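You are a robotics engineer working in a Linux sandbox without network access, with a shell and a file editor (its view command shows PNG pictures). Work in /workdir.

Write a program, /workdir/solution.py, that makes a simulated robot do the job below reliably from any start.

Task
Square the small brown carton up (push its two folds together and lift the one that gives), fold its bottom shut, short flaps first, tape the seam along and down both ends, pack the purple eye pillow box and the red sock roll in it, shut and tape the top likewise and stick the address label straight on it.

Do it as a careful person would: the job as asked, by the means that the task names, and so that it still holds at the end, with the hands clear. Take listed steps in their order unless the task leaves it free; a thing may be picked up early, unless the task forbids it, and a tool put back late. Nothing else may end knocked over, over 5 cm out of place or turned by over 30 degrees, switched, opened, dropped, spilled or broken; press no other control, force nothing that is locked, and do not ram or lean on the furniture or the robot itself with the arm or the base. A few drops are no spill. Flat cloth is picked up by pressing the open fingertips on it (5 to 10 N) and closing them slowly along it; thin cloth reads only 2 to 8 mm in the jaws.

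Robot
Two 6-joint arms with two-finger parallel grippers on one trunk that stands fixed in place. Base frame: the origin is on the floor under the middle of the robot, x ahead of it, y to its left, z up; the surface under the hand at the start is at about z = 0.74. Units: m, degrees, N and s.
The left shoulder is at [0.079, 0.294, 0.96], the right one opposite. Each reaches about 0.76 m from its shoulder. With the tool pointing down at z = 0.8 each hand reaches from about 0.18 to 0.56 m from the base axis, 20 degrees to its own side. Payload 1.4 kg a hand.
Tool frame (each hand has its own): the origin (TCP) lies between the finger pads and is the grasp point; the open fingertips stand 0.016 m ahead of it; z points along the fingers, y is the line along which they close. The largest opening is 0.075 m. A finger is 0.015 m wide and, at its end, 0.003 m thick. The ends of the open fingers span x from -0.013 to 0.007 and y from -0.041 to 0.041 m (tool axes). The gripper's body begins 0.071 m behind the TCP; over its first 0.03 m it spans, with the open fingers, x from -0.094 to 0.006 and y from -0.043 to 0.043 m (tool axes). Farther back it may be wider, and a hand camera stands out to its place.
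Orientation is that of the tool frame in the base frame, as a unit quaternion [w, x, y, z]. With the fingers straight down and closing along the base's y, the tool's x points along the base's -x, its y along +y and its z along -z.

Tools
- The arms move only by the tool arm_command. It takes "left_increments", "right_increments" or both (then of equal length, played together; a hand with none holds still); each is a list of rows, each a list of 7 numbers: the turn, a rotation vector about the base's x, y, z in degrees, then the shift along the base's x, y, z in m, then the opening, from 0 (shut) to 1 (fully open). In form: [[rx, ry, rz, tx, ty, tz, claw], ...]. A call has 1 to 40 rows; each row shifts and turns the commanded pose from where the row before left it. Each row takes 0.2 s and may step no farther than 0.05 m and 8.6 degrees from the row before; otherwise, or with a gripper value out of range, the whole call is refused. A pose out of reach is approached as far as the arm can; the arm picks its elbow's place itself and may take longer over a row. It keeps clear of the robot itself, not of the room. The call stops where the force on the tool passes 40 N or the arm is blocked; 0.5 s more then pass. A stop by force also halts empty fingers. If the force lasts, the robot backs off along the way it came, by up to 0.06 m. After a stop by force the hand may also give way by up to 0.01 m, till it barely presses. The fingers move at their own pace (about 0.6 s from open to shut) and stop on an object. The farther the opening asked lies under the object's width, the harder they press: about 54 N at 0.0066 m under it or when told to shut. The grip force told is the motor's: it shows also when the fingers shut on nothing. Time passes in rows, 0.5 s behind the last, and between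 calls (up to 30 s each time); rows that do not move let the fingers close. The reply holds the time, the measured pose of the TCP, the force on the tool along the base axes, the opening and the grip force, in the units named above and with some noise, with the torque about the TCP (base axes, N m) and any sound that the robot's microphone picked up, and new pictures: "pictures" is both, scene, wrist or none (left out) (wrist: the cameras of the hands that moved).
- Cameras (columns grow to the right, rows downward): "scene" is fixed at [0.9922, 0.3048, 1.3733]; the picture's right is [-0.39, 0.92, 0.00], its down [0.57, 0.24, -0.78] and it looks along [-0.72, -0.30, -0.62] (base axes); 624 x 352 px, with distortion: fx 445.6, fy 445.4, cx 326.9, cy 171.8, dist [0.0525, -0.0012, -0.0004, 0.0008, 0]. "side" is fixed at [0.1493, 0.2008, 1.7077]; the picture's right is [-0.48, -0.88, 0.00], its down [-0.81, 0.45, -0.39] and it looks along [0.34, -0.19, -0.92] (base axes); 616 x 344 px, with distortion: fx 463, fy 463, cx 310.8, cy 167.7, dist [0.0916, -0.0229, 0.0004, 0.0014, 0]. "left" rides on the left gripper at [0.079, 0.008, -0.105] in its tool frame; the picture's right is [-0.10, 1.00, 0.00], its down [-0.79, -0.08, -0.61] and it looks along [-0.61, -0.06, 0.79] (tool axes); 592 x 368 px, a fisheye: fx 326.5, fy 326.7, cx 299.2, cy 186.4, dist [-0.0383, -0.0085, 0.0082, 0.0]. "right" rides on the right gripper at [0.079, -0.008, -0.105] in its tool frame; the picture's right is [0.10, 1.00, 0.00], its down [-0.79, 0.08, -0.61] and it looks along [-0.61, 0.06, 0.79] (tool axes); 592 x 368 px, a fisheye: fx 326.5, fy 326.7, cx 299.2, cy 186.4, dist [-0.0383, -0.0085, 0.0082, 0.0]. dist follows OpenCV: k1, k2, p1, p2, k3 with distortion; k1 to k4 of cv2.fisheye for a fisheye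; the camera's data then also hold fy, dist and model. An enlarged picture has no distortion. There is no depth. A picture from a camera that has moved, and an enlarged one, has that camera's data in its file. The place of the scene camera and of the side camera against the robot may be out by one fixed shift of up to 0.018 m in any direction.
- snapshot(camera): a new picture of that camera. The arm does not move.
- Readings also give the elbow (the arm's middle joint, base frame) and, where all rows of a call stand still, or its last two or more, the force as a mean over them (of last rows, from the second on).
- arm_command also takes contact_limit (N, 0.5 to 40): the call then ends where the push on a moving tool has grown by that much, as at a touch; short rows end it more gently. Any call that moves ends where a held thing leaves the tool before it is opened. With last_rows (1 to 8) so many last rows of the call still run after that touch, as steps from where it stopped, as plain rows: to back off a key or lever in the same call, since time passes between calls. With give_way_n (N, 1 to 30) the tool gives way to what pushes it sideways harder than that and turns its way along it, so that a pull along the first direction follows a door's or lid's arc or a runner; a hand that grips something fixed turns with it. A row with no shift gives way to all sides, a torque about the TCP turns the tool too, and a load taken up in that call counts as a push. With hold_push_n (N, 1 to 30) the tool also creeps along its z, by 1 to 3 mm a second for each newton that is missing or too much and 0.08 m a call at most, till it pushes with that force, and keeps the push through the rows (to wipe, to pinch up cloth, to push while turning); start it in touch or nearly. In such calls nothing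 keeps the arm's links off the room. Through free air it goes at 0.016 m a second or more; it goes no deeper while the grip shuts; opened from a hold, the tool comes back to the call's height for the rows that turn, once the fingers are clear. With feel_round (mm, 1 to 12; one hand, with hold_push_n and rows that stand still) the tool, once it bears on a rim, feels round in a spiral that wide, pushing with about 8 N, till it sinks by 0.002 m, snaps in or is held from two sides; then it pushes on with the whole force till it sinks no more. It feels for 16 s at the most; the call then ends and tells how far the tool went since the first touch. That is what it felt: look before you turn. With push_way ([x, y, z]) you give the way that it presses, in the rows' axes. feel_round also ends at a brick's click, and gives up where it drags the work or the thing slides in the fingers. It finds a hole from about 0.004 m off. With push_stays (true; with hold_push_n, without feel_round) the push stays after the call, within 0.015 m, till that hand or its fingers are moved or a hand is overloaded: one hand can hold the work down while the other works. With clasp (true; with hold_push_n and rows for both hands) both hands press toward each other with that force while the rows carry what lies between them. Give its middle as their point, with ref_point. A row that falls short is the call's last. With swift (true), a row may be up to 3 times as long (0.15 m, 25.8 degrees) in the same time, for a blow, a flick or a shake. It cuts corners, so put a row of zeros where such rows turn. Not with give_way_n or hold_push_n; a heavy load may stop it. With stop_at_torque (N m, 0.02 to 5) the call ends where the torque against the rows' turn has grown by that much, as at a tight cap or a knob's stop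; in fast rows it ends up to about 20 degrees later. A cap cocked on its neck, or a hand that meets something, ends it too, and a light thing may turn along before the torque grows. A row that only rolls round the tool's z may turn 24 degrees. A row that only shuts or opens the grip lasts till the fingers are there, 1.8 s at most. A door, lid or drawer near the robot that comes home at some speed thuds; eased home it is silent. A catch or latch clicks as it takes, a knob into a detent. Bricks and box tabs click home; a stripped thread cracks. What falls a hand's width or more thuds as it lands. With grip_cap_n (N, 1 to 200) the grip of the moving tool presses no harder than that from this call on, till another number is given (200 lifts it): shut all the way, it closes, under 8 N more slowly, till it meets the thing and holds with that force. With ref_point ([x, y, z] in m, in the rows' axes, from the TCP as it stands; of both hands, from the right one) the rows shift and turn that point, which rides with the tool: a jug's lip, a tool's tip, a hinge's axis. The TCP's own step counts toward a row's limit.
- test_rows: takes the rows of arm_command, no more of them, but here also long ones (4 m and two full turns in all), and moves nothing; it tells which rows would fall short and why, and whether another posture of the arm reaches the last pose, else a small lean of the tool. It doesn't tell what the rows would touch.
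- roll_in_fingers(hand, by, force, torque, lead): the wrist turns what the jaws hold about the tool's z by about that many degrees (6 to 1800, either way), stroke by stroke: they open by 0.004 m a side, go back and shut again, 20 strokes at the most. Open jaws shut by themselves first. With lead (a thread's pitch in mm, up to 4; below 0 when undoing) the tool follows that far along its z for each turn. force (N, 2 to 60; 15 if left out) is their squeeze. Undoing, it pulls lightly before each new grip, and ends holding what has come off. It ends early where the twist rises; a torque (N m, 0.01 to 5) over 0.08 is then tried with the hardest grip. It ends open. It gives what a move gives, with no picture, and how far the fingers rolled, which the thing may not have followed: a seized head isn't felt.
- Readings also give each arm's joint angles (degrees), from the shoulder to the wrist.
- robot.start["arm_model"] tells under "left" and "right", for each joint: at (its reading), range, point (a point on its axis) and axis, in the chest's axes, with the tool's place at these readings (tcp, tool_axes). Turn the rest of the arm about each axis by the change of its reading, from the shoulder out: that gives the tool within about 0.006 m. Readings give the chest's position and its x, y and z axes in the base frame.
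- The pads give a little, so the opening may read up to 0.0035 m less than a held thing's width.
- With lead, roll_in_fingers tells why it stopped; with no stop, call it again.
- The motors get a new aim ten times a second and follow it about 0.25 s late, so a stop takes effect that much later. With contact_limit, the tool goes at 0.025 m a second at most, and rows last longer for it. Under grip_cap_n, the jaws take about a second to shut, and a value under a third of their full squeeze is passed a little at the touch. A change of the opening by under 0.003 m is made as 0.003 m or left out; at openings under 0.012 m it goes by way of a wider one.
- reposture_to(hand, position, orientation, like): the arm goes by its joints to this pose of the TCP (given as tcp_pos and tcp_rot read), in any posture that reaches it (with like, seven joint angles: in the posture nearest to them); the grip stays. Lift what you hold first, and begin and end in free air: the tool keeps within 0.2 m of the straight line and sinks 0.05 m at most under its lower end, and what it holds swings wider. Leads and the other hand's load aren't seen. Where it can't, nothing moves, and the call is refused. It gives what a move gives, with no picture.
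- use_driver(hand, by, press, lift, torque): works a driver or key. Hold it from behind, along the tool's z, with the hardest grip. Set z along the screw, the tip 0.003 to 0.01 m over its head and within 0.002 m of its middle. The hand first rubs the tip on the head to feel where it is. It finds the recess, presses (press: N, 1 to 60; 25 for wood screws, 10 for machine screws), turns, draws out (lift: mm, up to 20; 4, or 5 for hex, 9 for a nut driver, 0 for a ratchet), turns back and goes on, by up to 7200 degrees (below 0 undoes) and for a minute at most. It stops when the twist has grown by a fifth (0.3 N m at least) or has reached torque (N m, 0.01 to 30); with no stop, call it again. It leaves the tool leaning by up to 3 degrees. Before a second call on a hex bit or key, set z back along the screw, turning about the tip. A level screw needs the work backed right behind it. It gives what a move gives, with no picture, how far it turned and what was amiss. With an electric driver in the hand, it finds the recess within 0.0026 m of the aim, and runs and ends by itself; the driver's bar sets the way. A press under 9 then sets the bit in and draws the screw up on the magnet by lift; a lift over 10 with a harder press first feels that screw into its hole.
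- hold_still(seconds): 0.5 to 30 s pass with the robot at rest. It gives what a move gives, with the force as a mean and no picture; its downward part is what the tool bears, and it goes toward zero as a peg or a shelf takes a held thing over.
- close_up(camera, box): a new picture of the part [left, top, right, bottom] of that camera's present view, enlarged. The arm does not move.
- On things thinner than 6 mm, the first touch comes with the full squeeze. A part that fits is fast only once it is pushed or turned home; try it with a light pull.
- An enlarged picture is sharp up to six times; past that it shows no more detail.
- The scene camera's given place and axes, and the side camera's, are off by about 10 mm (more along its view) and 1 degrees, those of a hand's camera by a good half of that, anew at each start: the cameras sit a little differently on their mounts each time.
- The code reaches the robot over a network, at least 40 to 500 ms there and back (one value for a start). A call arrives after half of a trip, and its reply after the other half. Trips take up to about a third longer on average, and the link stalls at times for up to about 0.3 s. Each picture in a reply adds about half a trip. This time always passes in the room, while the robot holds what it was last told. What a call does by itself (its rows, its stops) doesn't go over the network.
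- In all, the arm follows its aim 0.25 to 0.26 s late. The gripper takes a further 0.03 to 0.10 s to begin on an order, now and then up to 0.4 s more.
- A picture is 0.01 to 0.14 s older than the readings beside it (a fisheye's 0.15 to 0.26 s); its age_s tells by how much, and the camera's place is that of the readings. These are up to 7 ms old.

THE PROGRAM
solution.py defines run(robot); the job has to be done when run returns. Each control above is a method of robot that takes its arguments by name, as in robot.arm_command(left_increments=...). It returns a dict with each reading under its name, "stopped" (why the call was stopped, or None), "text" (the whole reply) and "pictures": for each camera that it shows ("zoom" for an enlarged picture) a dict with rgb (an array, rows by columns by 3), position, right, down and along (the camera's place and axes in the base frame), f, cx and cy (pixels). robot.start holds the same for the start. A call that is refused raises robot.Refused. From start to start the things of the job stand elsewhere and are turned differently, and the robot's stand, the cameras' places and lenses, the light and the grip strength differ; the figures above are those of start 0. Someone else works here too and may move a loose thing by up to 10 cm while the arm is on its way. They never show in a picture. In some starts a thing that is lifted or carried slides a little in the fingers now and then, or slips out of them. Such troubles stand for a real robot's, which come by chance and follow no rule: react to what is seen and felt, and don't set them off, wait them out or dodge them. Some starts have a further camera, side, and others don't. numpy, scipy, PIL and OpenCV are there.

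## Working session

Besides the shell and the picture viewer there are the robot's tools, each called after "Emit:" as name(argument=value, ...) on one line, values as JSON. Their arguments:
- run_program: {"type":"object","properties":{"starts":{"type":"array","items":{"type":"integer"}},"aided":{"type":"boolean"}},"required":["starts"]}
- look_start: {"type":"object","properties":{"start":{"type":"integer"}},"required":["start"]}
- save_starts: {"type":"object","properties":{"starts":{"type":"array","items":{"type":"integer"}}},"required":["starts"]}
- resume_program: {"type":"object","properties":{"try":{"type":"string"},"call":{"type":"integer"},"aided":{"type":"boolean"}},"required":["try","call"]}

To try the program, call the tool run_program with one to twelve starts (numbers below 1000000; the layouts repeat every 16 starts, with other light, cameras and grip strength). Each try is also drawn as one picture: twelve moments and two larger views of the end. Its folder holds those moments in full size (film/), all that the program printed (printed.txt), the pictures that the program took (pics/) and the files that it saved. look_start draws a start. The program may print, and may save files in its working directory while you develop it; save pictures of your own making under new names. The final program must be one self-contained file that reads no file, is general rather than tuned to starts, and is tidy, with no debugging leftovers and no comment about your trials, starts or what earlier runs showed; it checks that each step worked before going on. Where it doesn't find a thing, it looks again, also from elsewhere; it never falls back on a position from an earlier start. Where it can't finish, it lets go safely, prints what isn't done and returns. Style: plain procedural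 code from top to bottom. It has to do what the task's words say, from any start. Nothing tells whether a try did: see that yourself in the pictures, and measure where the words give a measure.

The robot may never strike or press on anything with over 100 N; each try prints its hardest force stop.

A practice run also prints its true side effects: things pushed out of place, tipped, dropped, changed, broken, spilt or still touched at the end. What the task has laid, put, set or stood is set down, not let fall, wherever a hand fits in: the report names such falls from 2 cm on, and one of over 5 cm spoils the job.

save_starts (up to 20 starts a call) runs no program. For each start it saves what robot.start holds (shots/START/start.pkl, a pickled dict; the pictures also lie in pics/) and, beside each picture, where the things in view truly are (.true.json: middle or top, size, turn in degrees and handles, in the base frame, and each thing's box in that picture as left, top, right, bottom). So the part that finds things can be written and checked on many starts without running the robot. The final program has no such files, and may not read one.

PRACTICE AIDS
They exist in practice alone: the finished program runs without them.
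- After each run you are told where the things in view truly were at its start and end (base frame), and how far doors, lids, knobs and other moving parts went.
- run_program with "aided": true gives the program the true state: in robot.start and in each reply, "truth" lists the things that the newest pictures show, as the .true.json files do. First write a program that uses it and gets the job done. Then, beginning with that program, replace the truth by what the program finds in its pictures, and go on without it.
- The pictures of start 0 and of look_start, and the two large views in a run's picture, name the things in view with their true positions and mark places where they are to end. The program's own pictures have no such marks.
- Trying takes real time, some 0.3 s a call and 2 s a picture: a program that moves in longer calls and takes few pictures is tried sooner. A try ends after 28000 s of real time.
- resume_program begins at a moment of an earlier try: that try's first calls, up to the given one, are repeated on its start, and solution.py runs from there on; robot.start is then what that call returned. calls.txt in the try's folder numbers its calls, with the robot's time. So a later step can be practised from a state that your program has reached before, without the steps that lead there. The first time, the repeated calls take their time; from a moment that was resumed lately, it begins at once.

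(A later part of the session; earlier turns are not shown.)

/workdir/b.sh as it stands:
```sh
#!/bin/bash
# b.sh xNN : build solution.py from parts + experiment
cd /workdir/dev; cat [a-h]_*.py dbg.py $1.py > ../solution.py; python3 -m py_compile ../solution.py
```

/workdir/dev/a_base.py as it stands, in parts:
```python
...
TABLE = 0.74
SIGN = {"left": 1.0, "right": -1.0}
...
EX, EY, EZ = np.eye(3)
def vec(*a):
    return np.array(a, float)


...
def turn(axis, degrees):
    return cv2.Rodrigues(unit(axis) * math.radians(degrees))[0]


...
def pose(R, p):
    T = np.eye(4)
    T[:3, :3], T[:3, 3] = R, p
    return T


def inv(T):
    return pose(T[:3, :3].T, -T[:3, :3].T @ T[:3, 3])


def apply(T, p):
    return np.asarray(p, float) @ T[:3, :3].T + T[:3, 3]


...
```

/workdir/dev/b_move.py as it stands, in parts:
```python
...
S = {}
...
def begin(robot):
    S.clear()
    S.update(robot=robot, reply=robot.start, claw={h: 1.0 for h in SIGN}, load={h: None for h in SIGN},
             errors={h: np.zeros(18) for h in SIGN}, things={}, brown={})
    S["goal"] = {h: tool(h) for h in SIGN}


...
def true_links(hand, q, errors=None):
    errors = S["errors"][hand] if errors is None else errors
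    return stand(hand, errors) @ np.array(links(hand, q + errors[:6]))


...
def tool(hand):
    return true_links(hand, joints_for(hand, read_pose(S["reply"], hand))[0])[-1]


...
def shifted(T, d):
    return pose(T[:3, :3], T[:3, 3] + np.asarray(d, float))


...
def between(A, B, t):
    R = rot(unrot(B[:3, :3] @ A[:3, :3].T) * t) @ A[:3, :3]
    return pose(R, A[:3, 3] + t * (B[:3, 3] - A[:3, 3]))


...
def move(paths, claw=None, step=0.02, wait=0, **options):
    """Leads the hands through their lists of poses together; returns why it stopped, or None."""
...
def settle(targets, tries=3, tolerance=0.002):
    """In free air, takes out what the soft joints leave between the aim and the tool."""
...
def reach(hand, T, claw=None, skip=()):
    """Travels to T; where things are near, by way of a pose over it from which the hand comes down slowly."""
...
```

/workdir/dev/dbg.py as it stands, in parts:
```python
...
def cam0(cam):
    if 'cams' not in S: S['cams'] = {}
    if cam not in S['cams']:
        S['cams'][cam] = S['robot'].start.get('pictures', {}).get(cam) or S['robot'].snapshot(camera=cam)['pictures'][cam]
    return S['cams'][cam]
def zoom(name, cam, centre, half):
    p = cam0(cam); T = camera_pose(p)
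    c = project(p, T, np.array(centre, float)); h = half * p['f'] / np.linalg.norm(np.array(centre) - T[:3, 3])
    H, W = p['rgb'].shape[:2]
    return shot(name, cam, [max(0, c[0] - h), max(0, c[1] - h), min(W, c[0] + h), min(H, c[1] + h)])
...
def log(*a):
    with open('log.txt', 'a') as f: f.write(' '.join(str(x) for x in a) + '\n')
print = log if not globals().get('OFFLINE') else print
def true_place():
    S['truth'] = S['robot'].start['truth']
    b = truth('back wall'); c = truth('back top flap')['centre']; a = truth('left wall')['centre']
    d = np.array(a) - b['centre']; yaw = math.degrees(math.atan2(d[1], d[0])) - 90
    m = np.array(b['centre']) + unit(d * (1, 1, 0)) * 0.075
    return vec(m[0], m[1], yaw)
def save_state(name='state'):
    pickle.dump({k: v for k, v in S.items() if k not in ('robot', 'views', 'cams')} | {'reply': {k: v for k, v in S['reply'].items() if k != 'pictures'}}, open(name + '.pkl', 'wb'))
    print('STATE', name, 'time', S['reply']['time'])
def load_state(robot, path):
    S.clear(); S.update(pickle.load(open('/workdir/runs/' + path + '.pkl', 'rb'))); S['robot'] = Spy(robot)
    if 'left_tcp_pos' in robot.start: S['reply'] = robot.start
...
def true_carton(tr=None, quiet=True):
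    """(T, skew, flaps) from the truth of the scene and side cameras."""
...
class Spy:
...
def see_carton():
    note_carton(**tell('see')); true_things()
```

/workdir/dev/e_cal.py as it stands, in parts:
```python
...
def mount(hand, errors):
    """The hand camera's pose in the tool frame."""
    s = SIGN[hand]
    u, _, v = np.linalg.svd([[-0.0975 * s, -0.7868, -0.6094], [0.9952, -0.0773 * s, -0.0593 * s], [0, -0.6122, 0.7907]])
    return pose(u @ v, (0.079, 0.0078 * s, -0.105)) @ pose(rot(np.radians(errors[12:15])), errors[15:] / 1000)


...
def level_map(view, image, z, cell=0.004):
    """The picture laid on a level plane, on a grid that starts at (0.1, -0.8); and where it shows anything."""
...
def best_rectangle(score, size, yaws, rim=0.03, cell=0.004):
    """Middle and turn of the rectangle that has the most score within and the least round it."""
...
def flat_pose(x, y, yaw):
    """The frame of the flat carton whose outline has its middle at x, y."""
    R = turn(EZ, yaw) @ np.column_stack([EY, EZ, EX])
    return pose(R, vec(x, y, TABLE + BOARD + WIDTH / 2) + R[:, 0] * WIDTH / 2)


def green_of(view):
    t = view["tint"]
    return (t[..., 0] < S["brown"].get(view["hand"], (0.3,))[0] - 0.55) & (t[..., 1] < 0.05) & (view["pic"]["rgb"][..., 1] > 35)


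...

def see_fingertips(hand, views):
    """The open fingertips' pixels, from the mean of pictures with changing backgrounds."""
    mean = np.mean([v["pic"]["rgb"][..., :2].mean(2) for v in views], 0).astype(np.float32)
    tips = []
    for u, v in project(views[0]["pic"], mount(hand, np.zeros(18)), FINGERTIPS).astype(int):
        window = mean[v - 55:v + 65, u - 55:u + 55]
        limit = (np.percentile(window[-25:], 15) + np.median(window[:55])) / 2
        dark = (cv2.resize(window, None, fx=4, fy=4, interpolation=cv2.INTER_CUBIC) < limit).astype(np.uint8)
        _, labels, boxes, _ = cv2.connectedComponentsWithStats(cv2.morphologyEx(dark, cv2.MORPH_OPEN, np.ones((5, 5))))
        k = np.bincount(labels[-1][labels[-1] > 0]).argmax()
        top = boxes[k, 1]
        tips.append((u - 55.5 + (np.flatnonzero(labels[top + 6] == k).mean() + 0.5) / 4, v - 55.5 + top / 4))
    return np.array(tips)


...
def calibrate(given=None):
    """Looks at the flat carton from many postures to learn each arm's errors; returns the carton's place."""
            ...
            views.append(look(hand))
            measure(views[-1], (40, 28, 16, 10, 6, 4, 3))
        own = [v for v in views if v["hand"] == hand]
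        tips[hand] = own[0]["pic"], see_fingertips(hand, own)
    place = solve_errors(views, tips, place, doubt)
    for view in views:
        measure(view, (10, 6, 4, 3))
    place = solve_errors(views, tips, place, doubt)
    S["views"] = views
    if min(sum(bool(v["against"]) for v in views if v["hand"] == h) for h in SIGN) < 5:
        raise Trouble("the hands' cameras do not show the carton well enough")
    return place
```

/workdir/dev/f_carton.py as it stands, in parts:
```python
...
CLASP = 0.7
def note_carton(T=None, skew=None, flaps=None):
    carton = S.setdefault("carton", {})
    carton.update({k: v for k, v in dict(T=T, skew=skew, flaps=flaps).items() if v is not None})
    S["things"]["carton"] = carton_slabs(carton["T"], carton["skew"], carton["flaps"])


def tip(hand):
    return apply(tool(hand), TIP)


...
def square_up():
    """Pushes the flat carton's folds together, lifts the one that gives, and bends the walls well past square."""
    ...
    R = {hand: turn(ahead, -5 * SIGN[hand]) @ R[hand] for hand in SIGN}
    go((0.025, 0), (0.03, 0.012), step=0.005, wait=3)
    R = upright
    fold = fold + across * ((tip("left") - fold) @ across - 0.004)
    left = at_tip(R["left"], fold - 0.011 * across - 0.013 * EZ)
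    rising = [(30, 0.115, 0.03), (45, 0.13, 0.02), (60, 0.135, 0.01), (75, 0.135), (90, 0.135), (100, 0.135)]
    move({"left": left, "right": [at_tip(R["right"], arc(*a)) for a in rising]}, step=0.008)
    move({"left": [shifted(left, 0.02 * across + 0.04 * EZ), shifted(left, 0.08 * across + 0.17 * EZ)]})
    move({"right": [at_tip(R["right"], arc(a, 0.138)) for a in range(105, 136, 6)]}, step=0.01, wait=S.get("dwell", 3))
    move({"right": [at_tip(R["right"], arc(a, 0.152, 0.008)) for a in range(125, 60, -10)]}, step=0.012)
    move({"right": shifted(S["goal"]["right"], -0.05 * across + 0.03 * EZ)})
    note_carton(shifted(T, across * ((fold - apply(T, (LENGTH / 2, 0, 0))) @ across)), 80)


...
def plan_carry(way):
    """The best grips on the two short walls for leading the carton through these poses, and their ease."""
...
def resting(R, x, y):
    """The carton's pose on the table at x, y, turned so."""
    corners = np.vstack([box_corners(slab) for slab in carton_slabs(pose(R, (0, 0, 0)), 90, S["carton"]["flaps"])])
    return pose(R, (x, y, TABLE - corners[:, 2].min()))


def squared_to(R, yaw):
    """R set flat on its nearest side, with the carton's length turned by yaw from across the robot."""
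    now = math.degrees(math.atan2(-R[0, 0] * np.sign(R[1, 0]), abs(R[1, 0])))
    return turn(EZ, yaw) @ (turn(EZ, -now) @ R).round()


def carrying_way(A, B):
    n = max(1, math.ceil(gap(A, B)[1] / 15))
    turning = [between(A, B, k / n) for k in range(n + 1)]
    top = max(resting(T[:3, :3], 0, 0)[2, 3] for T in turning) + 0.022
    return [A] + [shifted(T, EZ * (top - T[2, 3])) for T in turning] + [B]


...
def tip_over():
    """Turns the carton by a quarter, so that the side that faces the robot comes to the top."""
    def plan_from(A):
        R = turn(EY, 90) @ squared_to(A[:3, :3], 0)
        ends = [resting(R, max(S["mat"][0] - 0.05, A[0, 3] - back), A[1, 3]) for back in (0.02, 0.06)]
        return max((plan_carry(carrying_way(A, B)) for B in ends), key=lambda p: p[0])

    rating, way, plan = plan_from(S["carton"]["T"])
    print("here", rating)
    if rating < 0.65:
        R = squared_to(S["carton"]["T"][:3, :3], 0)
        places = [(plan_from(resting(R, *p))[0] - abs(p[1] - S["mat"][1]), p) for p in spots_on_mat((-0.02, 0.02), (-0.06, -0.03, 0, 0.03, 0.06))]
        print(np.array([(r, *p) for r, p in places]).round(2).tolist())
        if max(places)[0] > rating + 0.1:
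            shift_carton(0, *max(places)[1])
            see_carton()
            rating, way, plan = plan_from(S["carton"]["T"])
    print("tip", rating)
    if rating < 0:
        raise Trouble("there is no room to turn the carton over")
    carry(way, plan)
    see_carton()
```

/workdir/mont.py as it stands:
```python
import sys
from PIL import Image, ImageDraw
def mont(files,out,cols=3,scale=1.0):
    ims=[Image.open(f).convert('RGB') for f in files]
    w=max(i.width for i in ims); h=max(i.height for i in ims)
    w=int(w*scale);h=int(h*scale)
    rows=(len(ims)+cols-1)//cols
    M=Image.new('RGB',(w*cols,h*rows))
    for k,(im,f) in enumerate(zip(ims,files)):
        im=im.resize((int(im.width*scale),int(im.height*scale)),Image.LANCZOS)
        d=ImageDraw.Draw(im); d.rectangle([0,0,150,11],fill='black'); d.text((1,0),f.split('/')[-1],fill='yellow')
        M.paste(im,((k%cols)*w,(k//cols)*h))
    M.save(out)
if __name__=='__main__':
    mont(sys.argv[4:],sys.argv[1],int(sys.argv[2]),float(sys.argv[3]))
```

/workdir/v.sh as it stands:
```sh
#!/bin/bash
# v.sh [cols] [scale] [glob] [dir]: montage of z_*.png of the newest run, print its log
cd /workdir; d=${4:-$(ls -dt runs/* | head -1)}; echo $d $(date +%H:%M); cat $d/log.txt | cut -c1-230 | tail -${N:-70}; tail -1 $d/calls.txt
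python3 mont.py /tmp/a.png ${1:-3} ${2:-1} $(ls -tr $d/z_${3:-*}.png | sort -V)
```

View /tmp/a.png

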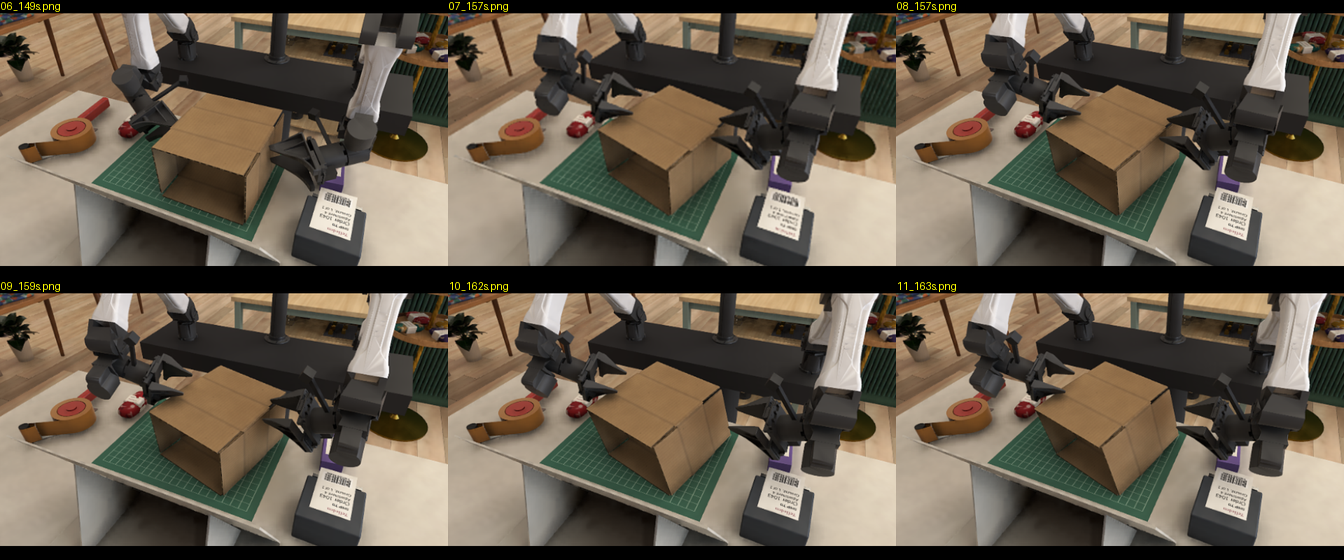

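```bash
cd /workdir; cat > dev/x17.py <<'EOF'
def rel2(tag):
    c=true_carton(); T=c['T']; s=f"{tag} z {T[2,3]:.3f} pitch {math.degrees(math.asin(-T[2,2])):.0f} yaw {math.degrees(math.asin(-T[0,0])):.0f} roll {math.degrees(math.asin(T[2,0])):.0f} sk {c['skew']:.0f}"
    for h in SIGN:
        M=inv(T)@tool(h); w=S['reply'][h+'_grip_width']/2
        s+=f" {h[0]} {(apply(M,[(0.007,-w,0.015),(0.007,w,0.015)])*1000).round(0).astype(int).ravel()} e{((tool(h)[:3,3]-S['goal'][h][:3,3])*1000).round(0).astype(int)} F{S['reply'][h+'_wrist_force'][1]}"
    print(s); return T
def run(robot):
    load_state(robot,'019_start0/state'); cam0('scene'); S['mat']=(0.44,-0.055); see_carton()
    A=S['carton']['T']; B=resting(turn(EY,90)@squared_to(A[:3,:3],0),0.415,A[1,3]); e,way,plan=plan_carry(carrying_way(A,B)); squeeze=0.016
    def grips(T, out):
        return {hand: T @ shifted(K, out * outward) for hand, (K, outward) in plan.items()}
    for hand, T in grips(way[0], 0.03).items():
        reach(hand, T, CLASP)
    move(grips(way[0], 0.012), step=0.012)
    settle(grips(way[0], 0.012)); rel2('pre'); save_state()
    move(grips(way[0], -squeeze), step=0.006, wait=2); rel2('clasp'); zoom(0,'scene',tip('left'),0.07); zoom(1,'side',tip('left'),0.1)
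    for k,T in enumerate([between(way[0],way[1],t) for t in (0.25,0.5,0.75,1)]+[between(way[j],way[j+1],t) for j in (1,2,3) for t in (0.33,0.66,1)]):
        move(grips(T,-squeeze),step=0.014); C=rel2(k)
        if k==3: zoom(2,'scene',tip('left'),0.07); zoom(3,'side',tip('left'),0.1)
        if k>2 and C[2,3]<0.83: break
EOF
./b.sh x17
```

```text
(no output)
```

Emit:
resume_program(try="019_start0", call=61, aided=true)

```text
start 0: the program ran to its end; ended at 158 s after 38 calls; force stops 0; side effects: none; picture: runs/025_start0/film.png
truly, at the start (base frame, m): small brown carton middle [0.44, 0.015, 0.742], turned -90.0 degrees; purple eye pillow box middle [0.338, 0.28, 0.758], turned -84.0 degrees; small brown carton inside top [0.395, 0.015, 0.818], turned -90.0 degrees; red sock roll middle [0.37, -0.32, 0.76], turned -86.0 degrees; address label middle [0.52, 0.305, 0.815], turned -90.0 degrees; small brown carton back bottom flap middle [0.351, -0.135, 0.751], turned to 0.0 degrees (shut 90.0, open 0.0); small brown carton back wall middle [0.44, -0.135, 0.751], turned to 178.0 degrees (shut 90.0, open 0.0); small brown carton front bottom flap middle [0.351, 0.015, 0.742], turned to 0.0 degrees (shut 90.0, open 0.0); small brown carton left bottom flap middle [0.355, 0.05, 0.748], turned to 0.0 degrees (shut 90.0, open 0.0); small brown carton left wall middle [0.44, 0.05, 0.748], turned to 2.0 degrees (shut 90.0, open 0.0); label feeder middle [0.546, 0.305, 0.777], turned -90.0 degrees; small brown carton back top flap middle [0.529, -0.135, 0.751], turned to 0.0 degrees (shut 90.0, open 0.0); small brown carton right top flap middle [0.525, -0.17, 0.744], turned to -0.0 degrees (shut 90.0, open 0.0); small brown carton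 left top flap middle [0.525, 0.05, 0.748], turned to 0.0 degrees (shut 90.0, open 0.0); small brown carton front top flap middle [0.529, 0.015, 0.742], turned to 0.0 degrees (shut 90.0, open 0.0); red tape gun middle [0.459, -0.448, 0.769], turned 5.0 degrees
truly, at the end (base frame, m): small brown carton middle [0.387, 0.09, 0.742], turned -84.0 degrees; purple eye pillow box middle [0.338, 0.28, 0.758], turned -84.0 degrees; small brown carton inside top [0.343, 0.085, 0.818], turned -84.0 degrees; red sock roll middle [0.37, -0.32, 0.76], turned -86.0 degrees; address label middle [0.52, 0.305, 0.815], turned -90.0 degrees; small brown carton back wall middle [0.393, 0.042, 0.887], turned to 108.9 degrees (shut 90.0, open 0.0); small brown carton back top flap middle [0.481, 0.052, 0.887], turned to 0.2 degrees (shut 90.0, open 0.0); small brown carton left wall middle [0.378, 0.177, 0.815], turned to 71.1 degrees (shut 90.0, open 0.0); small brown carton left top flap middle [0.462, 0.186, 0.815], turned to 1.2 degrees (shut 90.0, open 0.0); small brown carton right wall middle [0.403, -0.045, 0.814], turned to 71.1 degrees (shut 90.0, open 0.0); small brown carton right top flap middle [0.487, -0.036, 0.814], turned to -0.0 degrees (shut 90.0, open 0.0); small brown carton back bottom flap middle [0.304, 0.032, 0.887], turned to 0.1 degrees (shut 90.0, open 0.0); small brown carton right bottom flap middle [0.318, -0.055, 0.814], turned to -0.0 degrees (shut 90.0, open 0.0); small brown carton left bottom flap middle [0.293, 0.167, 0.815], turned to 0.0 degrees (shut 90.0, open 0.0); small brown carton front top flap middle [0.476, 0.1, 0.742], turned to 0.8 degrees (shut 90.0, open 0.0); small brown carton front bottom flap middle [0.299, 0.08, 0.742], turned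 to 0.8 degrees (shut 90.0, open 0.0)
truly, parts that move: small brown carton back bottom flap turns from 90 (shut) to 0 (open) degrees: 0 at the start, 0 to 0.1 on the way, 0.1 at the end; small brown carton back wall turns from 90 (shut) to 0 (open) degrees: 178 at the start, 89.5 to 178 on the way, 108.9 at the end; small brown carton front bottom flap turns from 90 (shut) to 0 (open) degrees: 0 at the start, 0 to 0.8 on the way, 0.8 at the end; small brown carton left bottom flap turns from 90 (shut) to 0 (open) degrees: 0 at the start, 0 to 0 on the way, 0 at the end; small brown carton left wall turns from 90 (shut) to 0 (open) degrees: 2 at the start, 2 to 90.5 on the way, 71.1 at the end; small brown carton back top flap turns from 90 (shut) to 0 (open) degrees: 0 at the start, 0 to 0.2 on the way, 0.2 at the end; small brown carton right top flap turns from 90 (shut) to 0 (open) degrees: -0 at the start, -0 to -0 on the way, -0 at the end; small brown carton left top flap turns from 90 (shut) to 0 (open) degrees: 0 at the start, 0 to 1.3 on the way, 1.2 at the end
```

```bash
cd /workdir; ./v.sh 4 0.9
```

```text
runs/025_start0 21:28
see t 129.7 at [0.435 0.021 0.819] x [ 0.01  1.   -0.  ] z [ 1.   -0.01 -0.  ] skew 90.5 [ 0. -0.  0. -0.  0.  1.  0. -0.]
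pre z 0.819 pitch -0 yaw -0 roll -0 sk 90 l [126  53  -8 126   3 -26] e[1 0 0] F0.2 r [-125    6  -27 -125   52    0] e[ 0  1 -1] F-0.4
STATE state time 142.7
clasp z 0.819 pitch -0 yaw -2 roll -0 sk 90 l [112  53  -9 111   3 -26] e[13 15  0] F6.9 r [-110    7  -28 -110   52   -1] e[  7 -12  -1] F-6.8
0 z 0.828 pitch 1 yaw -0 roll -3 sk 86 l [102  64 -10 104  14 -27] e[11 15 -9] F5.2 r [-117    7  -28 -120   53   -2] e[ 11 -11  -6] F-5.1
1 z 0.851 pitch 1 yaw 0 roll -4 sk 85 l [ 99  63 -10 102  13 -28] e[ 11  14 -12] F5.3 r [-118    6  -28 -123   52   -3] e[ 13 -11  -5] F-4.7
2 z 0.874 pitch 1 yaw 0 roll -4 sk 85 l [ 99  63 -10 102  13 -28] e[ 11  14 -11] F7.2 r [-118    6  -28 -123   52   -3] e[ 13 -11  -5] F-5.0
3 z 0.894 pitch 2 yaw 0 roll -5 sk 84 l [ 98  63 -10 102  13 -28] e[  9  14 -14] F4.6 r [-119    6  -28 -123   52   -3] e[ 10 -11  -8] F-5.1
4 z 0.900 pitch 38 yaw 16 roll -13 sk 69 l [ 68  58 -34  84   9 -22] e[  8  14 -15] F5.7 r [-123  -59  -44 -142  -10  -47] e[ 10 -11 -10] F-4.2
5 z 0.818 pitch -0 yaw 6 roll -0 sk 71 l [ 27 138  52  29  91  26] e[ 2  4 -9] F-0.2 r [-172   96    6 -176  136   40] e[ 5 -3 -8] F0.2
99 157.4 s snapshot
```

View /tmp/a.png

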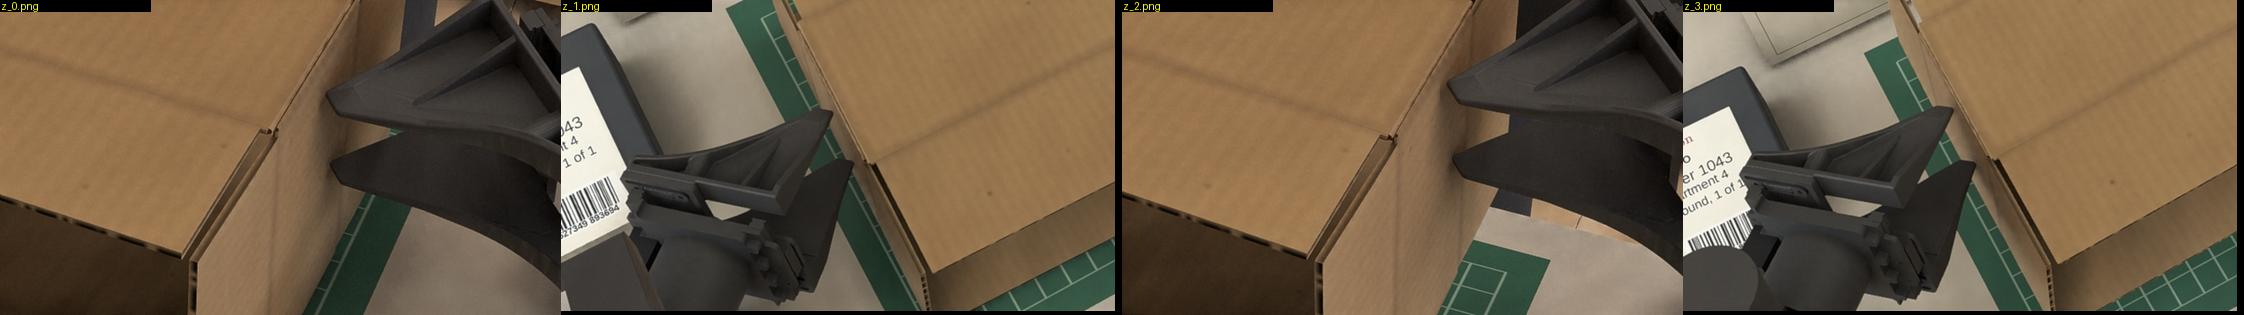

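```bash
cd /workdir; python3 - <<'EOF'
p='dev/e_cal.py'; s=open(p).read()
s=s.replace('''def see_fingertips''','''def find_mat(views):
    """The middle of the green mat that the work is done on."""
    total, count = 0, 0
    for view in views:
        green, shown = level_map(view, green_of(view), TABLE)
        shown &= level_map(view, view["like"], TABLE)[0] < 0.3
        total, count = total + (green - 0.4) * shown, count + shown
    return vec(*best_rectangle(total / np.maximum(count, 1), (0.32, 0.44), [0], 0.02)[1:3])


def see_fingertips''')
s=s.replace('''    S["views"] = views
''','''    S["views"] = views
    for view in views:
        view["C"] = true_links(view["hand"], view["q"])[-1] @ mount(view["hand"], S["errors"][view["hand"]])
    S["mat"] = find_mat(views)
    note_carton(flat_pose(*place), 2, np.zeros(8))
''')
open(p,'w').write(s)
p='dev/f_carton.py'; s=open(p).read()
s=s.replace('wait=S.get("dwell", 3)','wait=36')
s=s.replace("if rating < 0.65:","if rating < 0.2:")
open(p,'w').write(s)
EOF
cat > dev/x18.py <<'EOF'
def run(robot):
    begin(Spy(robot)); calibrate(); print('mat',S['mat'],S['carton']['T'][:3,3]); S['things'].pop('clutter')
    S['things']['leaflet']=[(pose(turn(EY,20),(S['mat'][0]+0.24,S['mat'][1],0.87)),vec(0.012,0.3,0.145))]
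    see_carton(); save_state('calibrated')
    square_up(); see_carton(); save_state('squared')
    tip_over(); save_state()
EOF
./b.sh x18
cat > l.sh <<'EOF'
#!/bin/bash
# l.sh n [lines]: logs of the newest n runs
cd /workdir; for d in $(ls -dt runs/* | head -$1 | sort); do echo "== $d $(tail -1 $d/calls.txt)"; cut -c1-${W:-200} $d/log.txt | grep -E "${G:-.}" | tail -${2:-20}; done
EOF
chmod +x l.sh
```

```text
(no output)
```

Emit:
run_program(starts=[16,2,6], aided=true)

```text
start 16: the program ran to its end; ended at 151 s after 77 calls; force stops 0; side effects: mail carton back is still touched; picture: runs/026_start16/film.png
truly, at the start (base frame, m): small brown carton middle [0.44, 0.015, 0.742], turned -90.0 degrees; purple eye pillow box middle [0.338, 0.28, 0.758], turned -84.0 degrees; small brown carton inside top [0.395, 0.015, 0.818], turned -90.0 degrees; red sock roll middle [0.37, -0.32, 0.76], turned -86.0 degrees; address label middle [0.52, 0.305, 0.815], turned -90.0 degrees; small brown carton back bottom flap middle [0.351, -0.135, 0.751], turned to 0.0 degrees (shut 90.0, open 0.0); small brown carton back wall middle [0.44, -0.135, 0.751], turned to 178.0 degrees (shut 90.0, open 0.0); small brown carton left bottom flap middle [0.355, 0.05, 0.748], turned to 0.0 degrees (shut 90.0, open 0.0); small brown carton front bottom flap middle [0.351, 0.015, 0.742], turned to 0.0 degrees (shut 90.0, open 0.0); small brown carton left wall middle [0.44, 0.05, 0.748], turned to 2.0 degrees (shut 90.0, open 0.0); label feeder middle [0.546, 0.305, 0.777], turned -90.0 degrees; small brown carton back top flap middle [0.529, -0.135, 0.751], turned to 0.0 degrees (shut 90.0, open 0.0); small brown carton left top flap middle [0.525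, 0.05, 0.748], turned to 0.0 degrees (shut 90.0, open 0.0); small brown carton front top flap middle [0.529, 0.015, 0.742], turned to 0.0 degrees (shut 90.0, open 0.0); red tape gun middle [0.458, -0.448, 0.769], turned 5.0 degrees; carton leaflet middle [0.724, 0.02, 0.873], turned -90.0 degrees
truly, at the end (base frame, m): small brown carton middle [0.422, 0.024, 0.745], turned -92.0 degrees; purple eye pillow box middle [0.338, 0.28, 0.758], turned -84.0 degrees; small brown carton inside top [0.383, 0.026, 0.824], turned -92.0 degrees; red sock roll middle [0.37, -0.32, 0.76], turned -86.0 degrees; address label middle [0.52, 0.305, 0.815], turned -90.0 degrees; small brown carton right wall middle [0.421, -0.114, 0.816], turned to 69.5 degrees (shut 90.0, open 0.0); small brown carton left wall middle [0.43, 0.109, 0.818], turned to 69.5 degrees (shut 90.0, open 0.0); small brown carton back wall middle [0.429, -0.029, 0.889], turned to 110.5 degrees (shut 90.0, open 0.0); small brown carton left bottom flap middle [0.346, 0.113, 0.823], turned to 0.0 degrees (shut 90.0, open 0.0); small brown carton right top flap middle [0.506, -0.117, 0.811], turned to 0.0 degrees (shut 90.0, open 0.0); small brown carton back top flap middle [0.518, -0.032, 0.883], turned to 0.3 degrees (shut 90.0, open 0.0); small brown carton right bottom flap middle [0.337, -0.111, 0.821], turned to 0.0 degrees (shut 90.0, open 0.0); small brown carton left top flap middle [0.515, 0.105, 0.812], turned to 1.2 degrees (shut 90.0, open 0.0); small brown carton back bottom flap middle [0.341, -0.025, 0.894], turned to 0.1 degrees (shut 90.0, open 0.0); label feeder middle [0.546, 0.305, 0.777], turned -90.0 degrees; small brown carton front bottom flap middle [0.334, 0.028, 0.751], turned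 to 0.8 degrees (shut 90.0, open 0.0)
truly, parts that move: small brown carton back bottom flap turns from 90 (shut) to 0 (open) degrees: 0 at the start, 0 to 0.1 on the way, 0.1 at the end; small brown carton back wall turns from 90 (shut) to 0 (open) degrees: 178 at the start, 45.3 to 178 on the way, 110.5 at the end; small brown carton left bottom flap turns from 90 (shut) to 0 (open) degrees: 0 at the start, 0 to 0 on the way, 0 at the end; small brown carton front bottom flap turns from 90 (shut) to 0 (open) degrees: 0 at the start, 0 to 0.8 on the way, 0.8 at the end; small brown carton left wall turns from 90 (shut) to 0 (open) degrees: 2 at the start, 2 to 134.7 on the way, 69.5 at the end; small brown carton back top flap turns from 90 (shut) to 0 (open) degrees: 0 at the start, 0 to 0.3 on the way, 0.3 at the end; small brown carton left top flap turns from 90 (shut) to 0 (open) degrees: 0 at the start, 0 to 1.4 on the way, 1.2 at the end; small brown carton front top flap turns from 90 (shut) to 0 (open) degrees: 0 at the start, 0 to 3.5 on the way, 3.5 at the end

start 2: the program crashed; ended at 96 s after 48 calls; force stops 1, the hardest at 42 N; side effects: mail socks is still touched; picture: runs/026_start2/film.png
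truly, at the start (base frame, m): small brown carton middle [0.379, 0.129, 0.742], turned -89.0 degrees; purple eye pillow box middle [0.356, 0.341, 0.758], turned 92.0 degrees; small brown carton inside top [0.334, 0.128, 0.818], turned -89.0 degrees; red sock roll middle [0.371, -0.178, 0.76], turned -87.0 degrees; address label middle [0.5, 0.439, 0.815], turned -105.0 degrees; small brown carton back bottom flap middle [0.292, -0.022, 0.751], turned to 0.0 degrees (shut 90.0, open 0.0); small brown carton right bottom flap middle [0.296, -0.057, 0.744], turned to -0.0 degrees (shut 90.0, open 0.0); small brown carton back wall middle [0.381, -0.021, 0.751], turned to 178.0 degrees (shut 90.0, open 0.0); small brown carton right wall middle [0.381, -0.056, 0.744], turned to 2.0 degrees (shut 90.0, open 0.0); small brown carton front bottom flap middle [0.29, 0.128, 0.742], turned to 0.0 degrees (shut 90.0, open 0.0); small brown carton left bottom flap middle [0.294, 0.163, 0.748], turned to 0.0 degrees (shut 90.0, open 0.0); small brown carton left wall middle [0.379, 0.164, 0.748], turned to 2.0 degrees (shut 90.0, open 0.0); small brown carton back top flap middle [0.469, -0.02, 0.751], turned to 0.0 degrees (shut 90.0, open 0.0); small brown carton right top flap middle [0.466, -0.055, 0.744], turned to -0.0 degrees (shut 90.0, open 0.0); small brown carton left top flap middle [0.464, 0.165, 0.748], turned to 0.0 degrees (shut 90.0, open 0.0); small brown carton front top flap middle [0.468, 0.13, 0.742], turned to 0.0 degrees (shut 90.0, open 0.0)
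truly, at the end (base frame, m): purple eye pillow box middle [0.356, 0.341, 0.758], turned 92.0 degrees; small brown carton inside top [0.334, 0.128, 0.818], turned -89.0 degrees; red sock roll middle [0.372, -0.178, 0.76], turned -88.0 degrees; address label middle [0.5, 0.439, 0.815], turned -105.0 degrees; small brown carton left wall middle [0.379, 0.164, 0.748], turned to 2.0 degrees (shut 90.0, open 0.0); small brown carton left bottom flap middle [0.294, 0.163, 0.748], turned to 0.0 degrees (shut 90.0, open 0.0); small brown carton left top flap middle [0.464, 0.165, 0.748], turned to 0.0 degrees (shut 90.0, open 0.0); small brown carton right bottom flap middle [0.296, -0.057, 0.744], turned to -0.0 degrees (shut 90.0, open 0.0); small brown carton back wall middle [0.381, -0.021, 0.751], turned to 178.0 degrees (shut 90.0, open 0.0); small brown carton right top flap middle [0.466, -0.055, 0.744], turned to -0.0 degrees (shut 90.0, open 0.0); small brown carton front bottom flap middle [0.29, 0.128, 0.742], turned to 0.0 degrees (shut 90.0, open 0.0); small brown carton back bottom flap middle [0.292, -0.022, 0.751], turned to 0.0 degrees (shut 90.0, open 0.0); small brown carton front top flap middle [0.468, 0.13, 0.742], turned to 0.0 degrees (shut 90.0, open 0.0); small brown carton back top flap middle [0.469, -0.02, 0.751], turned to 0.0 degrees (shut 90.0, open 0.0); label feeder middle [0.525, 0.432, 0.777], turned -105.0 degrees; red tape gun middle [0.567, -0.306, 0.769], turned 6.0 degrees
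truly, parts that move: small brown carton back bottom flap turns from 90 (shut) to 0 (open) degrees: 0 at the start, 0 to 0 on the way, 0 at the end; small brown carton right bottom flap turns from 90 (shut) to 0 (open) degrees: -0 at the start, -0 to -0 on the way, -0 at the end; small brown carton back wall turns from 90 (shut) to 0 (open) degrees: 178 at the start, 178 to 178 on the way, 178 at the end; small brown carton right wall turns from 90 (shut) to 0 (open) degrees: 2 at the start, 2 to 2 on the way, 2 at the end; small brown carton front bottom flap turns from 90 (shut) to 0 (open) degrees: 0 at the start, 0 to 0 on the way, 0 at the end; small brown carton left bottom flap turns from 90 (shut) to 0 (open) degrees: 0 at the start, 0 to 0 on the way, 0 at the end; small brown carton left wall turns from 90 (shut) to 0 (open) degrees: 2 at the start, 2 to 2 on the way, 2 at the end; small brown carton back top flap turns from 90 (shut) to 0 (open) degrees: 0 at the start, 0 to 0 on the way, 0 at the end
Traceback (most recent call last):
  File "solution.py", line 1138, in run
    square_up(); see_carton(); save_state('squared')
    ~~~~~~~~~^^
  File "solution.py", line 867, in square_up
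    go((0, -0.025), (0, -0.02), step=0.005)
    ~~^^^^^^^^^^^^^^^^^^^^^^^^^^^^^^^^^^^^^
  File "solution.py", line 863, in go
    move({hand: at_tip(R[hand], spots[hand]) for hand in SIGN}, **options)
    ~~~~^^^^^^^^^^^^^^^^^^^^^^^^^^^^^^^^^^^^^^^^^^^^^^^^^^^^^^^^^^^^^^^^^^
  File "solution.py", line 190, in move
    raise Trouble("a move was stopped: " + S["reply"]["stopped"][:120])
<run_path>.Trouble: a move was stopped: stopped in row 3 (right hand): the force on the tool passed its limit at 42 N (the readings are from after the stop); th

start 6: the program crashed; ended at 128 s after 64 calls; force stops 0; side effects: mail label is still touched; picture: runs/026_start6/film.png
truly, at the start (base frame, m): small brown carton middle [0.44, 0.065, 0.742], turned -90.0 degrees; purple eye pillow box middle [0.333, 0.355, 0.758], turned 143.0 degrees; small brown carton inside top [0.395, 0.065, 0.818], turned -90.0 degrees; red sock roll middle [0.353, -0.266, 0.76], turned -105.0 degrees; address label middle [0.52, 0.355, 0.815], turned -90.0 degrees; small brown carton back bottom flap middle [0.351, -0.085, 0.751], turned to 0.0 degrees (shut 90.0, open 0.0); small brown carton front bottom flap middle [0.351, 0.065, 0.742], turned to 0.0 degrees (shut 90.0, open 0.0); small brown carton left bottom flap middle [0.355, 0.1, 0.748], turned to 0.0 degrees (shut 90.0, open 0.0); small brown carton back wall middle [0.44, -0.085, 0.751], turned to 178.0 degrees (shut 90.0, open 0.0); label feeder middle [0.546, 0.355, 0.777], turned -90.0 degrees; small brown carton left wall middle [0.44, 0.1, 0.748], turned to 2.0 degrees (shut 90.0, open 0.0); small brown carton back top flap middle [0.529, -0.085, 0.751], turned to 0.0 degrees (shut 90.0, open 0.0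); small brown carton left top flap middle [0.525, 0.1, 0.748], turned to 0.0 degrees (shut 90.0, open 0.0); small brown carton front top flap middle [0.529, 0.065, 0.742], turned to 0.0 degrees (shut 90.0, open 0.0); carton leaflet middle [0.724, 0.07, 0.873], turned -90.0 degrees
truly, at the end (base frame, m): small brown carton middle [0.423, 0.091, 0.742], turned -104.0 degrees; purple eye pillow box middle [0.333, 0.355, 0.758], turned 143.0 degrees; small brown carton inside top [0.38, 0.102, 0.818], turned -104.0 degrees; red sock roll middle [0.353, -0.266, 0.76], turned -105.0 degrees; address label middle [0.52, 0.355, 0.815], turned -90.0 degrees; small brown carton right top flap middle [0.478, -0.041, 0.818], turned to 0.0 degrees (shut 90.0, open 0.0); small brown carton left wall middle [0.45, 0.197, 0.819], turned to 87.9 degrees (shut 90.0, open 0.0); small brown carton right wall middle [0.395, -0.02, 0.819], turned to 87.9 degrees (shut 90.0, open 0.0); small brown carton left top flap middle [0.532, 0.176, 0.819], turned to 0.4 degrees (shut 90.0, open 0.0); small brown carton left bottom flap middle [0.367, 0.217, 0.819], turned to -0.0 degrees (shut 90.0, open 0.0); small brown carton back wall middle [0.422, 0.086, 0.895], turned to 92.1 degrees (shut 90.0, open 0.0); small brown carton right bottom flap middle [0.313, 0.0, 0.818], turned to 0.0 degrees (shut 90.0, open 0.0); small brown carton back top flap middle [0.508, 0.064, 0.895], turned to 0.0 degrees (shut 90.0, open 0.0); small brown carton back bottom flap middle [0.336, 0.107, 0.895], turned to 0.0 degrees (shut 90.0, open 0.0); small brown carton front top flap middle [0.509, 0.069, 0.742], turned to 0.0 degrees (shut 90.0, open 0.0); label feeder middle [0.546, 0.355, 0.777], turned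 -90.0 degrees
truly, parts that move: small brown carton back bottom flap turns from 90 (shut) to 0 (open) degrees: 0 at the start, 0 to 0 on the way, 0 at the end; small brown carton front bottom flap turns from 90 (shut) to 0 (open) degrees: 0 at the start, 0 to 0 on the way, 0 at the end; small brown carton left bottom flap turns from 90 (shut) to 0 (open) degrees: 0 at the start, 0 to 0 on the way, -0 at the end; small brown carton back wall turns from 90 (shut) to 0 (open) degrees: 178 at the start, 47.1 to 178 on the way, 92.1 at the end; small brown carton left wall turns from 90 (shut) to 0 (open) degrees: 2 at the start, 2 to 132.9 on the way, 87.9 at the end; small brown carton back top flap turns from 90 (shut) to 0 (open) degrees: 0 at the start, 0 to 0 on the way, 0 at the end; small brown carton left top flap turns from 90 (shut) to 0 (open) degrees: 0 at the start, 0 to 0.4 on the way, 0.4 at the end; small brown carton front top flap turns from 90 (shut) to 0 (open) degrees: 0 at the start, 0 to 0 on the way, 0 at the end
Traceback (most recent call last):
  File "solution.py", line 1139, in run
    tip_over(); save_state()
    ~~~~~~~~^^
  File "solution.py", line 1004, in tip_over
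    carry(way, plan)
    ~~~~~^^^^^^^^^^^
  File "solution.py", line 958, in carry
    settle(grips(way[0], 0.012))
    ~~~~~~^^^^^^^^^^^^^^^^^^^^^^
  File "solution.py", line 203, in settle
    move(off)
    ~~~~^^^^^
  File "solution.py", line 190, in move
    raise Trouble("a move was stopped: " + S["reply"]["stopped"][:120])
<run_path>.Trouble: a move was stopped: stopped in row 3 (left hand): the arm was blocked (hand on something outside); the commanded pose is now the measured on
```

```bash
cd /workdir; ./l.sh 3 22
```

```text
== runs/026_start16 77 150.6 s snapshot
mat [ 0.44  -0.064] [0.4365 0.0127 0.8185]
see t 75.8 at [0.44  0.015 0.819] x [ 0.  1. -0.] z [ 1. -0. -0.] skew 2.0 [0. 0. 0. 0. 0. 0. 0. 0.]
STATE calibrated time 75.8
see t 122.0 at [0.436 0.024 0.819] x [-0.01  1.    0.  ] z [ 1.    0.01 -0.  ] skew 117.0 [ 0.  0.  0. -0.  0.  1.  0. -0.]
STATE squared time 122.0
here 0.28707512187207124
tip 0.28707512187207124
clasp t 137.6 at [0.447 0.023 0.819] x [ 0.02  1.   -0.  ] z [ 1.   -0.02  0.  ] skew 90.2 [0. 0. 0. 0. 0. 1. 0. 0.]
     l [[111, 56, -10], [111, 6, -26]] err [12. 14.  3.] 4.1 F [0.2, 7.8, 2.0]
     r [[-112, 7, -23], [-112, 53, 3]] err [ 11. -14.   0.] 3.5 F [-2.1, -9.0, 1.1]
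carried t 145.4 at [0.424 0.024 0.82 ] x [ 0.04  1.   -0.  ] z [ 1.   -0.04 -0.02] skew 87.6 [1. 0. 0. 0. 1. 1. 0. 0.]
     l [[97, 86, 20], [95, 101, -30]] err [ 6. -1. 13.] 2.2 F [-1.5, 0.8, 2.9]
     r [[-96, 114, -18], [-94, 90, 29]] err [ 6.  3. 26.] 2.7 F [-2.4, -0.7, 6.2]
down t 147.5 at [0.427 0.024 0.821] x [0.04 1.   0.  ] z [ 1.   -0.04 -0.06] skew 87.5 [1. 0. 0. 0. 4. 1. 0. 0.]
     l [[97, 84, 21], [95, 95, -30]] err [13. -1. 32.] 5.9 F [-0.9, 1.0, 6.0]
     r [[-97, 111, -20], [-93, 90, 27]] err [12.  2. 45.] 6.2 F [-3.5, -1.2, 9.4]
see t 150.3 at [0.427 0.024 0.822] x [0.04 1.   0.  ] z [ 1.   -0.04 -0.06] skew 69.5 [1. 0. 0. 0. 4. 1. 0. 0.]
STATE state time 150.3
== runs/026_start2 48 96.1 s arm_command
mat [0.448 0.096] [0.3798 0.1357 0.8185]
see t 77.7 at [0.379 0.129 0.819] x [-0.01  1.    0.  ] z [ 1.    0.01 -0.  ] skew 2.0 [ 0.  0.  0. -0.  0.  0.  0. -0.]
STATE calibrated time 77.7
  ! 48 96.1 stopped in row 3 (right hand): the force on the tool passed its limit at 42 N (the readings are from after the stop); the commanded pose is now the measured one
== runs/026_start6 64 128.1 s arm_command
mat [ 0.44  -0.004] [0.4335 0.0729 0.8185]
see t 66.2 at [0.44  0.065 0.819] x [-0.  1. -0.] z [1. 0. 0.] skew 2.0 [0. 0. 0. 0. 0. 0. 0. 0.]
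STATE calibrated time 66.2
see t 112.7 at [0.44  0.075 0.819] x [0.02 1.   0.  ] z [ 1.   -0.02  0.  ] skew 110.9 [ 0. -0.  0.  0.  0.  0.  0.  0.]
STATE squared time 112.7
here 0.29005238251198345
tip 0.29005238251198345
  ! 64 128.1 stopped in row 3 (left hand): the arm was blocked (hand on something outside); the commanded pose is now the measured one
```

```bash
cd /workdir
grep -n " 14[23]\.[0-9] s" runs/025_start0/calls.txt
cat > dev/x19.py <<'EOF'
def rel2(tag):
    c=true_carton(); T=c['T']; s=f"{tag} z {T[2,3]:.3f} pitch {math.degrees(math.asin(-T[2,2])):.0f} yaw {math.degrees(math.asin(-T[0,0])):.0f} roll {math.degrees(math.asin(T[2,0])):.0f} sk {c['skew']:.0f}"
    for h in SIGN:
        M=inv(T)@tool(h); w=S['reply'][h+'_grip_width']/2
        s+=f" {h[0]} {(apply(M,[(0.007,-w,0.015),(0.007,w,0.015)])*1000).round(0).astype(int).ravel()} e{((tool(h)[:3,3]-S['goal'][h][:3,3])*1000).round(0).astype(int)} F{np.round(S['reply'][h+'_wrist_force']).astype(int)}"
    print(s); return T
def run(robot):
    load_state(robot,'025_start0/state'); G=dict(S['goal'])
    def at(i,z): return {h:shifted(G[h],(0,-SIGN[h]*(0.012+i),z)) for h in SIGN}
    for sq in (0.016,0.026):
        move(at(sq,0),step=0.006,wait=2); rel2(f'sq {sq}')
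        for z in (-0.01,-0.02,-0.03):
            move(at(sq,z),step=0.005,wait=2); rel2(z)
        move(at(-0.012,-0.02),step=0.006); move(at(-0.012,0),step=0.006); settle(G)
    move(at(0.026,0),step=0.006,wait=2); rel2('sq')
    for z in (0.02,0.035):
        move(at(0.026,z),step=0.005); rel2(z)
    for k in range(3):
        robot.hold_still(seconds=6); rel2('wait')
    for z in (0.06,0.085):
        move(at(0.026,z),step=0.005); rel2(z)
    for k in range(3):
        robot.hold_still(seconds=6); rel2('wait')
EOF
./b.sh x19
```

```text
71:71 142.7 s arm_command
72:72 142.8 s snapshot
73:73 143.1 s snapshot
```

Emit:
resume_program(try="025_start0", call=73, aided=true)

```text
start 0: the program ran to its end; ended at 224 s after 62 calls; force stops 0; side effects: mail carton right is still touched; mail carton left is still touched; mail carton left bottom is still touched; mail carton right bottom is still touched; picture: runs/027_start0/film.png
truly, at the start (base frame, m): small brown carton middle [0.44, 0.015, 0.742], turned -90.0 degrees; purple eye pillow box middle [0.338, 0.28, 0.758], turned -84.0 degrees; small brown carton inside top [0.395, 0.015, 0.818], turned -90.0 degrees; red sock roll middle [0.37, -0.32, 0.76], turned -86.0 degrees; address label middle [0.52, 0.305, 0.815], turned -90.0 degrees; small brown carton back bottom flap middle [0.351, -0.135, 0.751], turned to 0.0 degrees (shut 90.0, open 0.0); small brown carton back wall middle [0.44, -0.135, 0.751], turned to 178.0 degrees (shut 90.0, open 0.0); small brown carton front bottom flap middle [0.351, 0.015, 0.742], turned to 0.0 degrees (shut 90.0, open 0.0); small brown carton left bottom flap middle [0.355, 0.05, 0.748], turned to 0.0 degrees (shut 90.0, open 0.0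); small brown carton left wall middle [0.44, 0.05, 0.748], turned to 2.0 degrees (shut 90.0, open 0.0); label feeder middle [0.546, 0.305, 0.777], turned -90.0 degrees; small brown carton back top flap middle [0.529, -0.135, 0.751], turned to 0.0 degrees (shut 90.0, open 0.0); small brown carton right top flap middle [0.525, -0.17, 0.744], turned to -0.0 degrees (shut 90.0, open 0.0); small brown carton left top flap middle [0.525, 0.05, 0.748], turned to 0.0 degrees (shut 90.0, open 0.0); small brown carton front top flap middle [0.529, 0.015, 0.742], turned to 0.0 degrees (shut 90.0, open 0.0); red tape gun middle [0.459, -0.448, 0.769], turned 5.0 degrees
truly, at the end (base frame, m): small brown carton middle [0.476, 0.029, 0.803], turned -89.0 degrees; purple eye pillow box middle [0.338, 0.28, 0.758], turned -84.0 degrees; small brown carton inside top [0.431, 0.044, 0.878], turned -89.0 degrees; red sock roll middle [0.37, -0.32, 0.76], turned -86.0 degrees; address label middle [0.52, 0.305, 0.815], turned -90.0 degrees; small brown carton right bottom flap middle [0.392, -0.083, 0.903], turned to 2.2 degrees (shut 90.0, open 0.0); small brown carton right wall middle [0.477, -0.083, 0.904], turned to 75.3 degrees (shut 90.0, open 0.0); small brown carton left bottom flap middle [0.389, 0.133, 0.856], turned to 1.0 degrees (shut 90.0, open 0.0); small brown carton left wall middle [0.474, 0.135, 0.857], turned to 75.3 degrees (shut 90.0, open 0.0); small brown carton right top flap middle [0.562, -0.082, 0.904], turned to -0.0 degrees (shut 90.0, open 0.0); small brown carton back wall middle [0.475, 0.024, 0.957], turned to 104.7 degrees (shut 90.0, open 0.0); small brown carton back bottom flap middle [0.386, 0.022, 0.956], turned to 0.0 degrees (shut 90.0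, open 0.0); small brown carton left top flap middle [0.559, 0.136, 0.857], turned to 1.3 degrees (shut 90.0, open 0.0); small brown carton front bottom flap middle [0.387, 0.027, 0.803], turned to 0.3 degrees (shut 90.0, open 0.0); small brown carton back top flap middle [0.564, 0.025, 0.958], turned to 0.0 degrees (shut 90.0, open 0.0); small brown carton front top flap middle [0.565, 0.03, 0.804], turned to 0.2 degrees (shut 90.0, open 0.0)
truly, parts that move: small brown carton back bottom flap turns from 90 (shut) to 0 (open) degrees: 0 at the start, 0 to 0 on the way, 0 at the end; small brown carton back wall turns from 90 (shut) to 0 (open) degrees: 178 at the start, 87.1 to 178 on the way, 104.7 at the end; small brown carton front bottom flap turns from 90 (shut) to 0 (open) degrees: 0 at the start, 0 to 0.3 on the way, 0.3 at the end; small brown carton left bottom flap turns from 90 (shut) to 0 (open) degrees: 0 at the start, 0 to 1 on the way, 1 at the end; small brown carton left wall turns from 90 (shut) to 0 (open) degrees: 2 at the start, 2 to 92.9 on the way, 75.3 at the end; small brown carton back top flap turns from 90 (shut) to 0 (open) degrees: 0 at the start, 0 to 0 on the way, 0 at the end; small brown carton right top flap turns from 90 (shut) to 0 (open) degrees: -0 at the start, -0 to -0 on the way, -0 at the end; small brown carton left top flap turns from 90 (shut) to 0 (open) degrees: 0 at the start, 0 to 1.3 on the way, 1.3 at the end
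```

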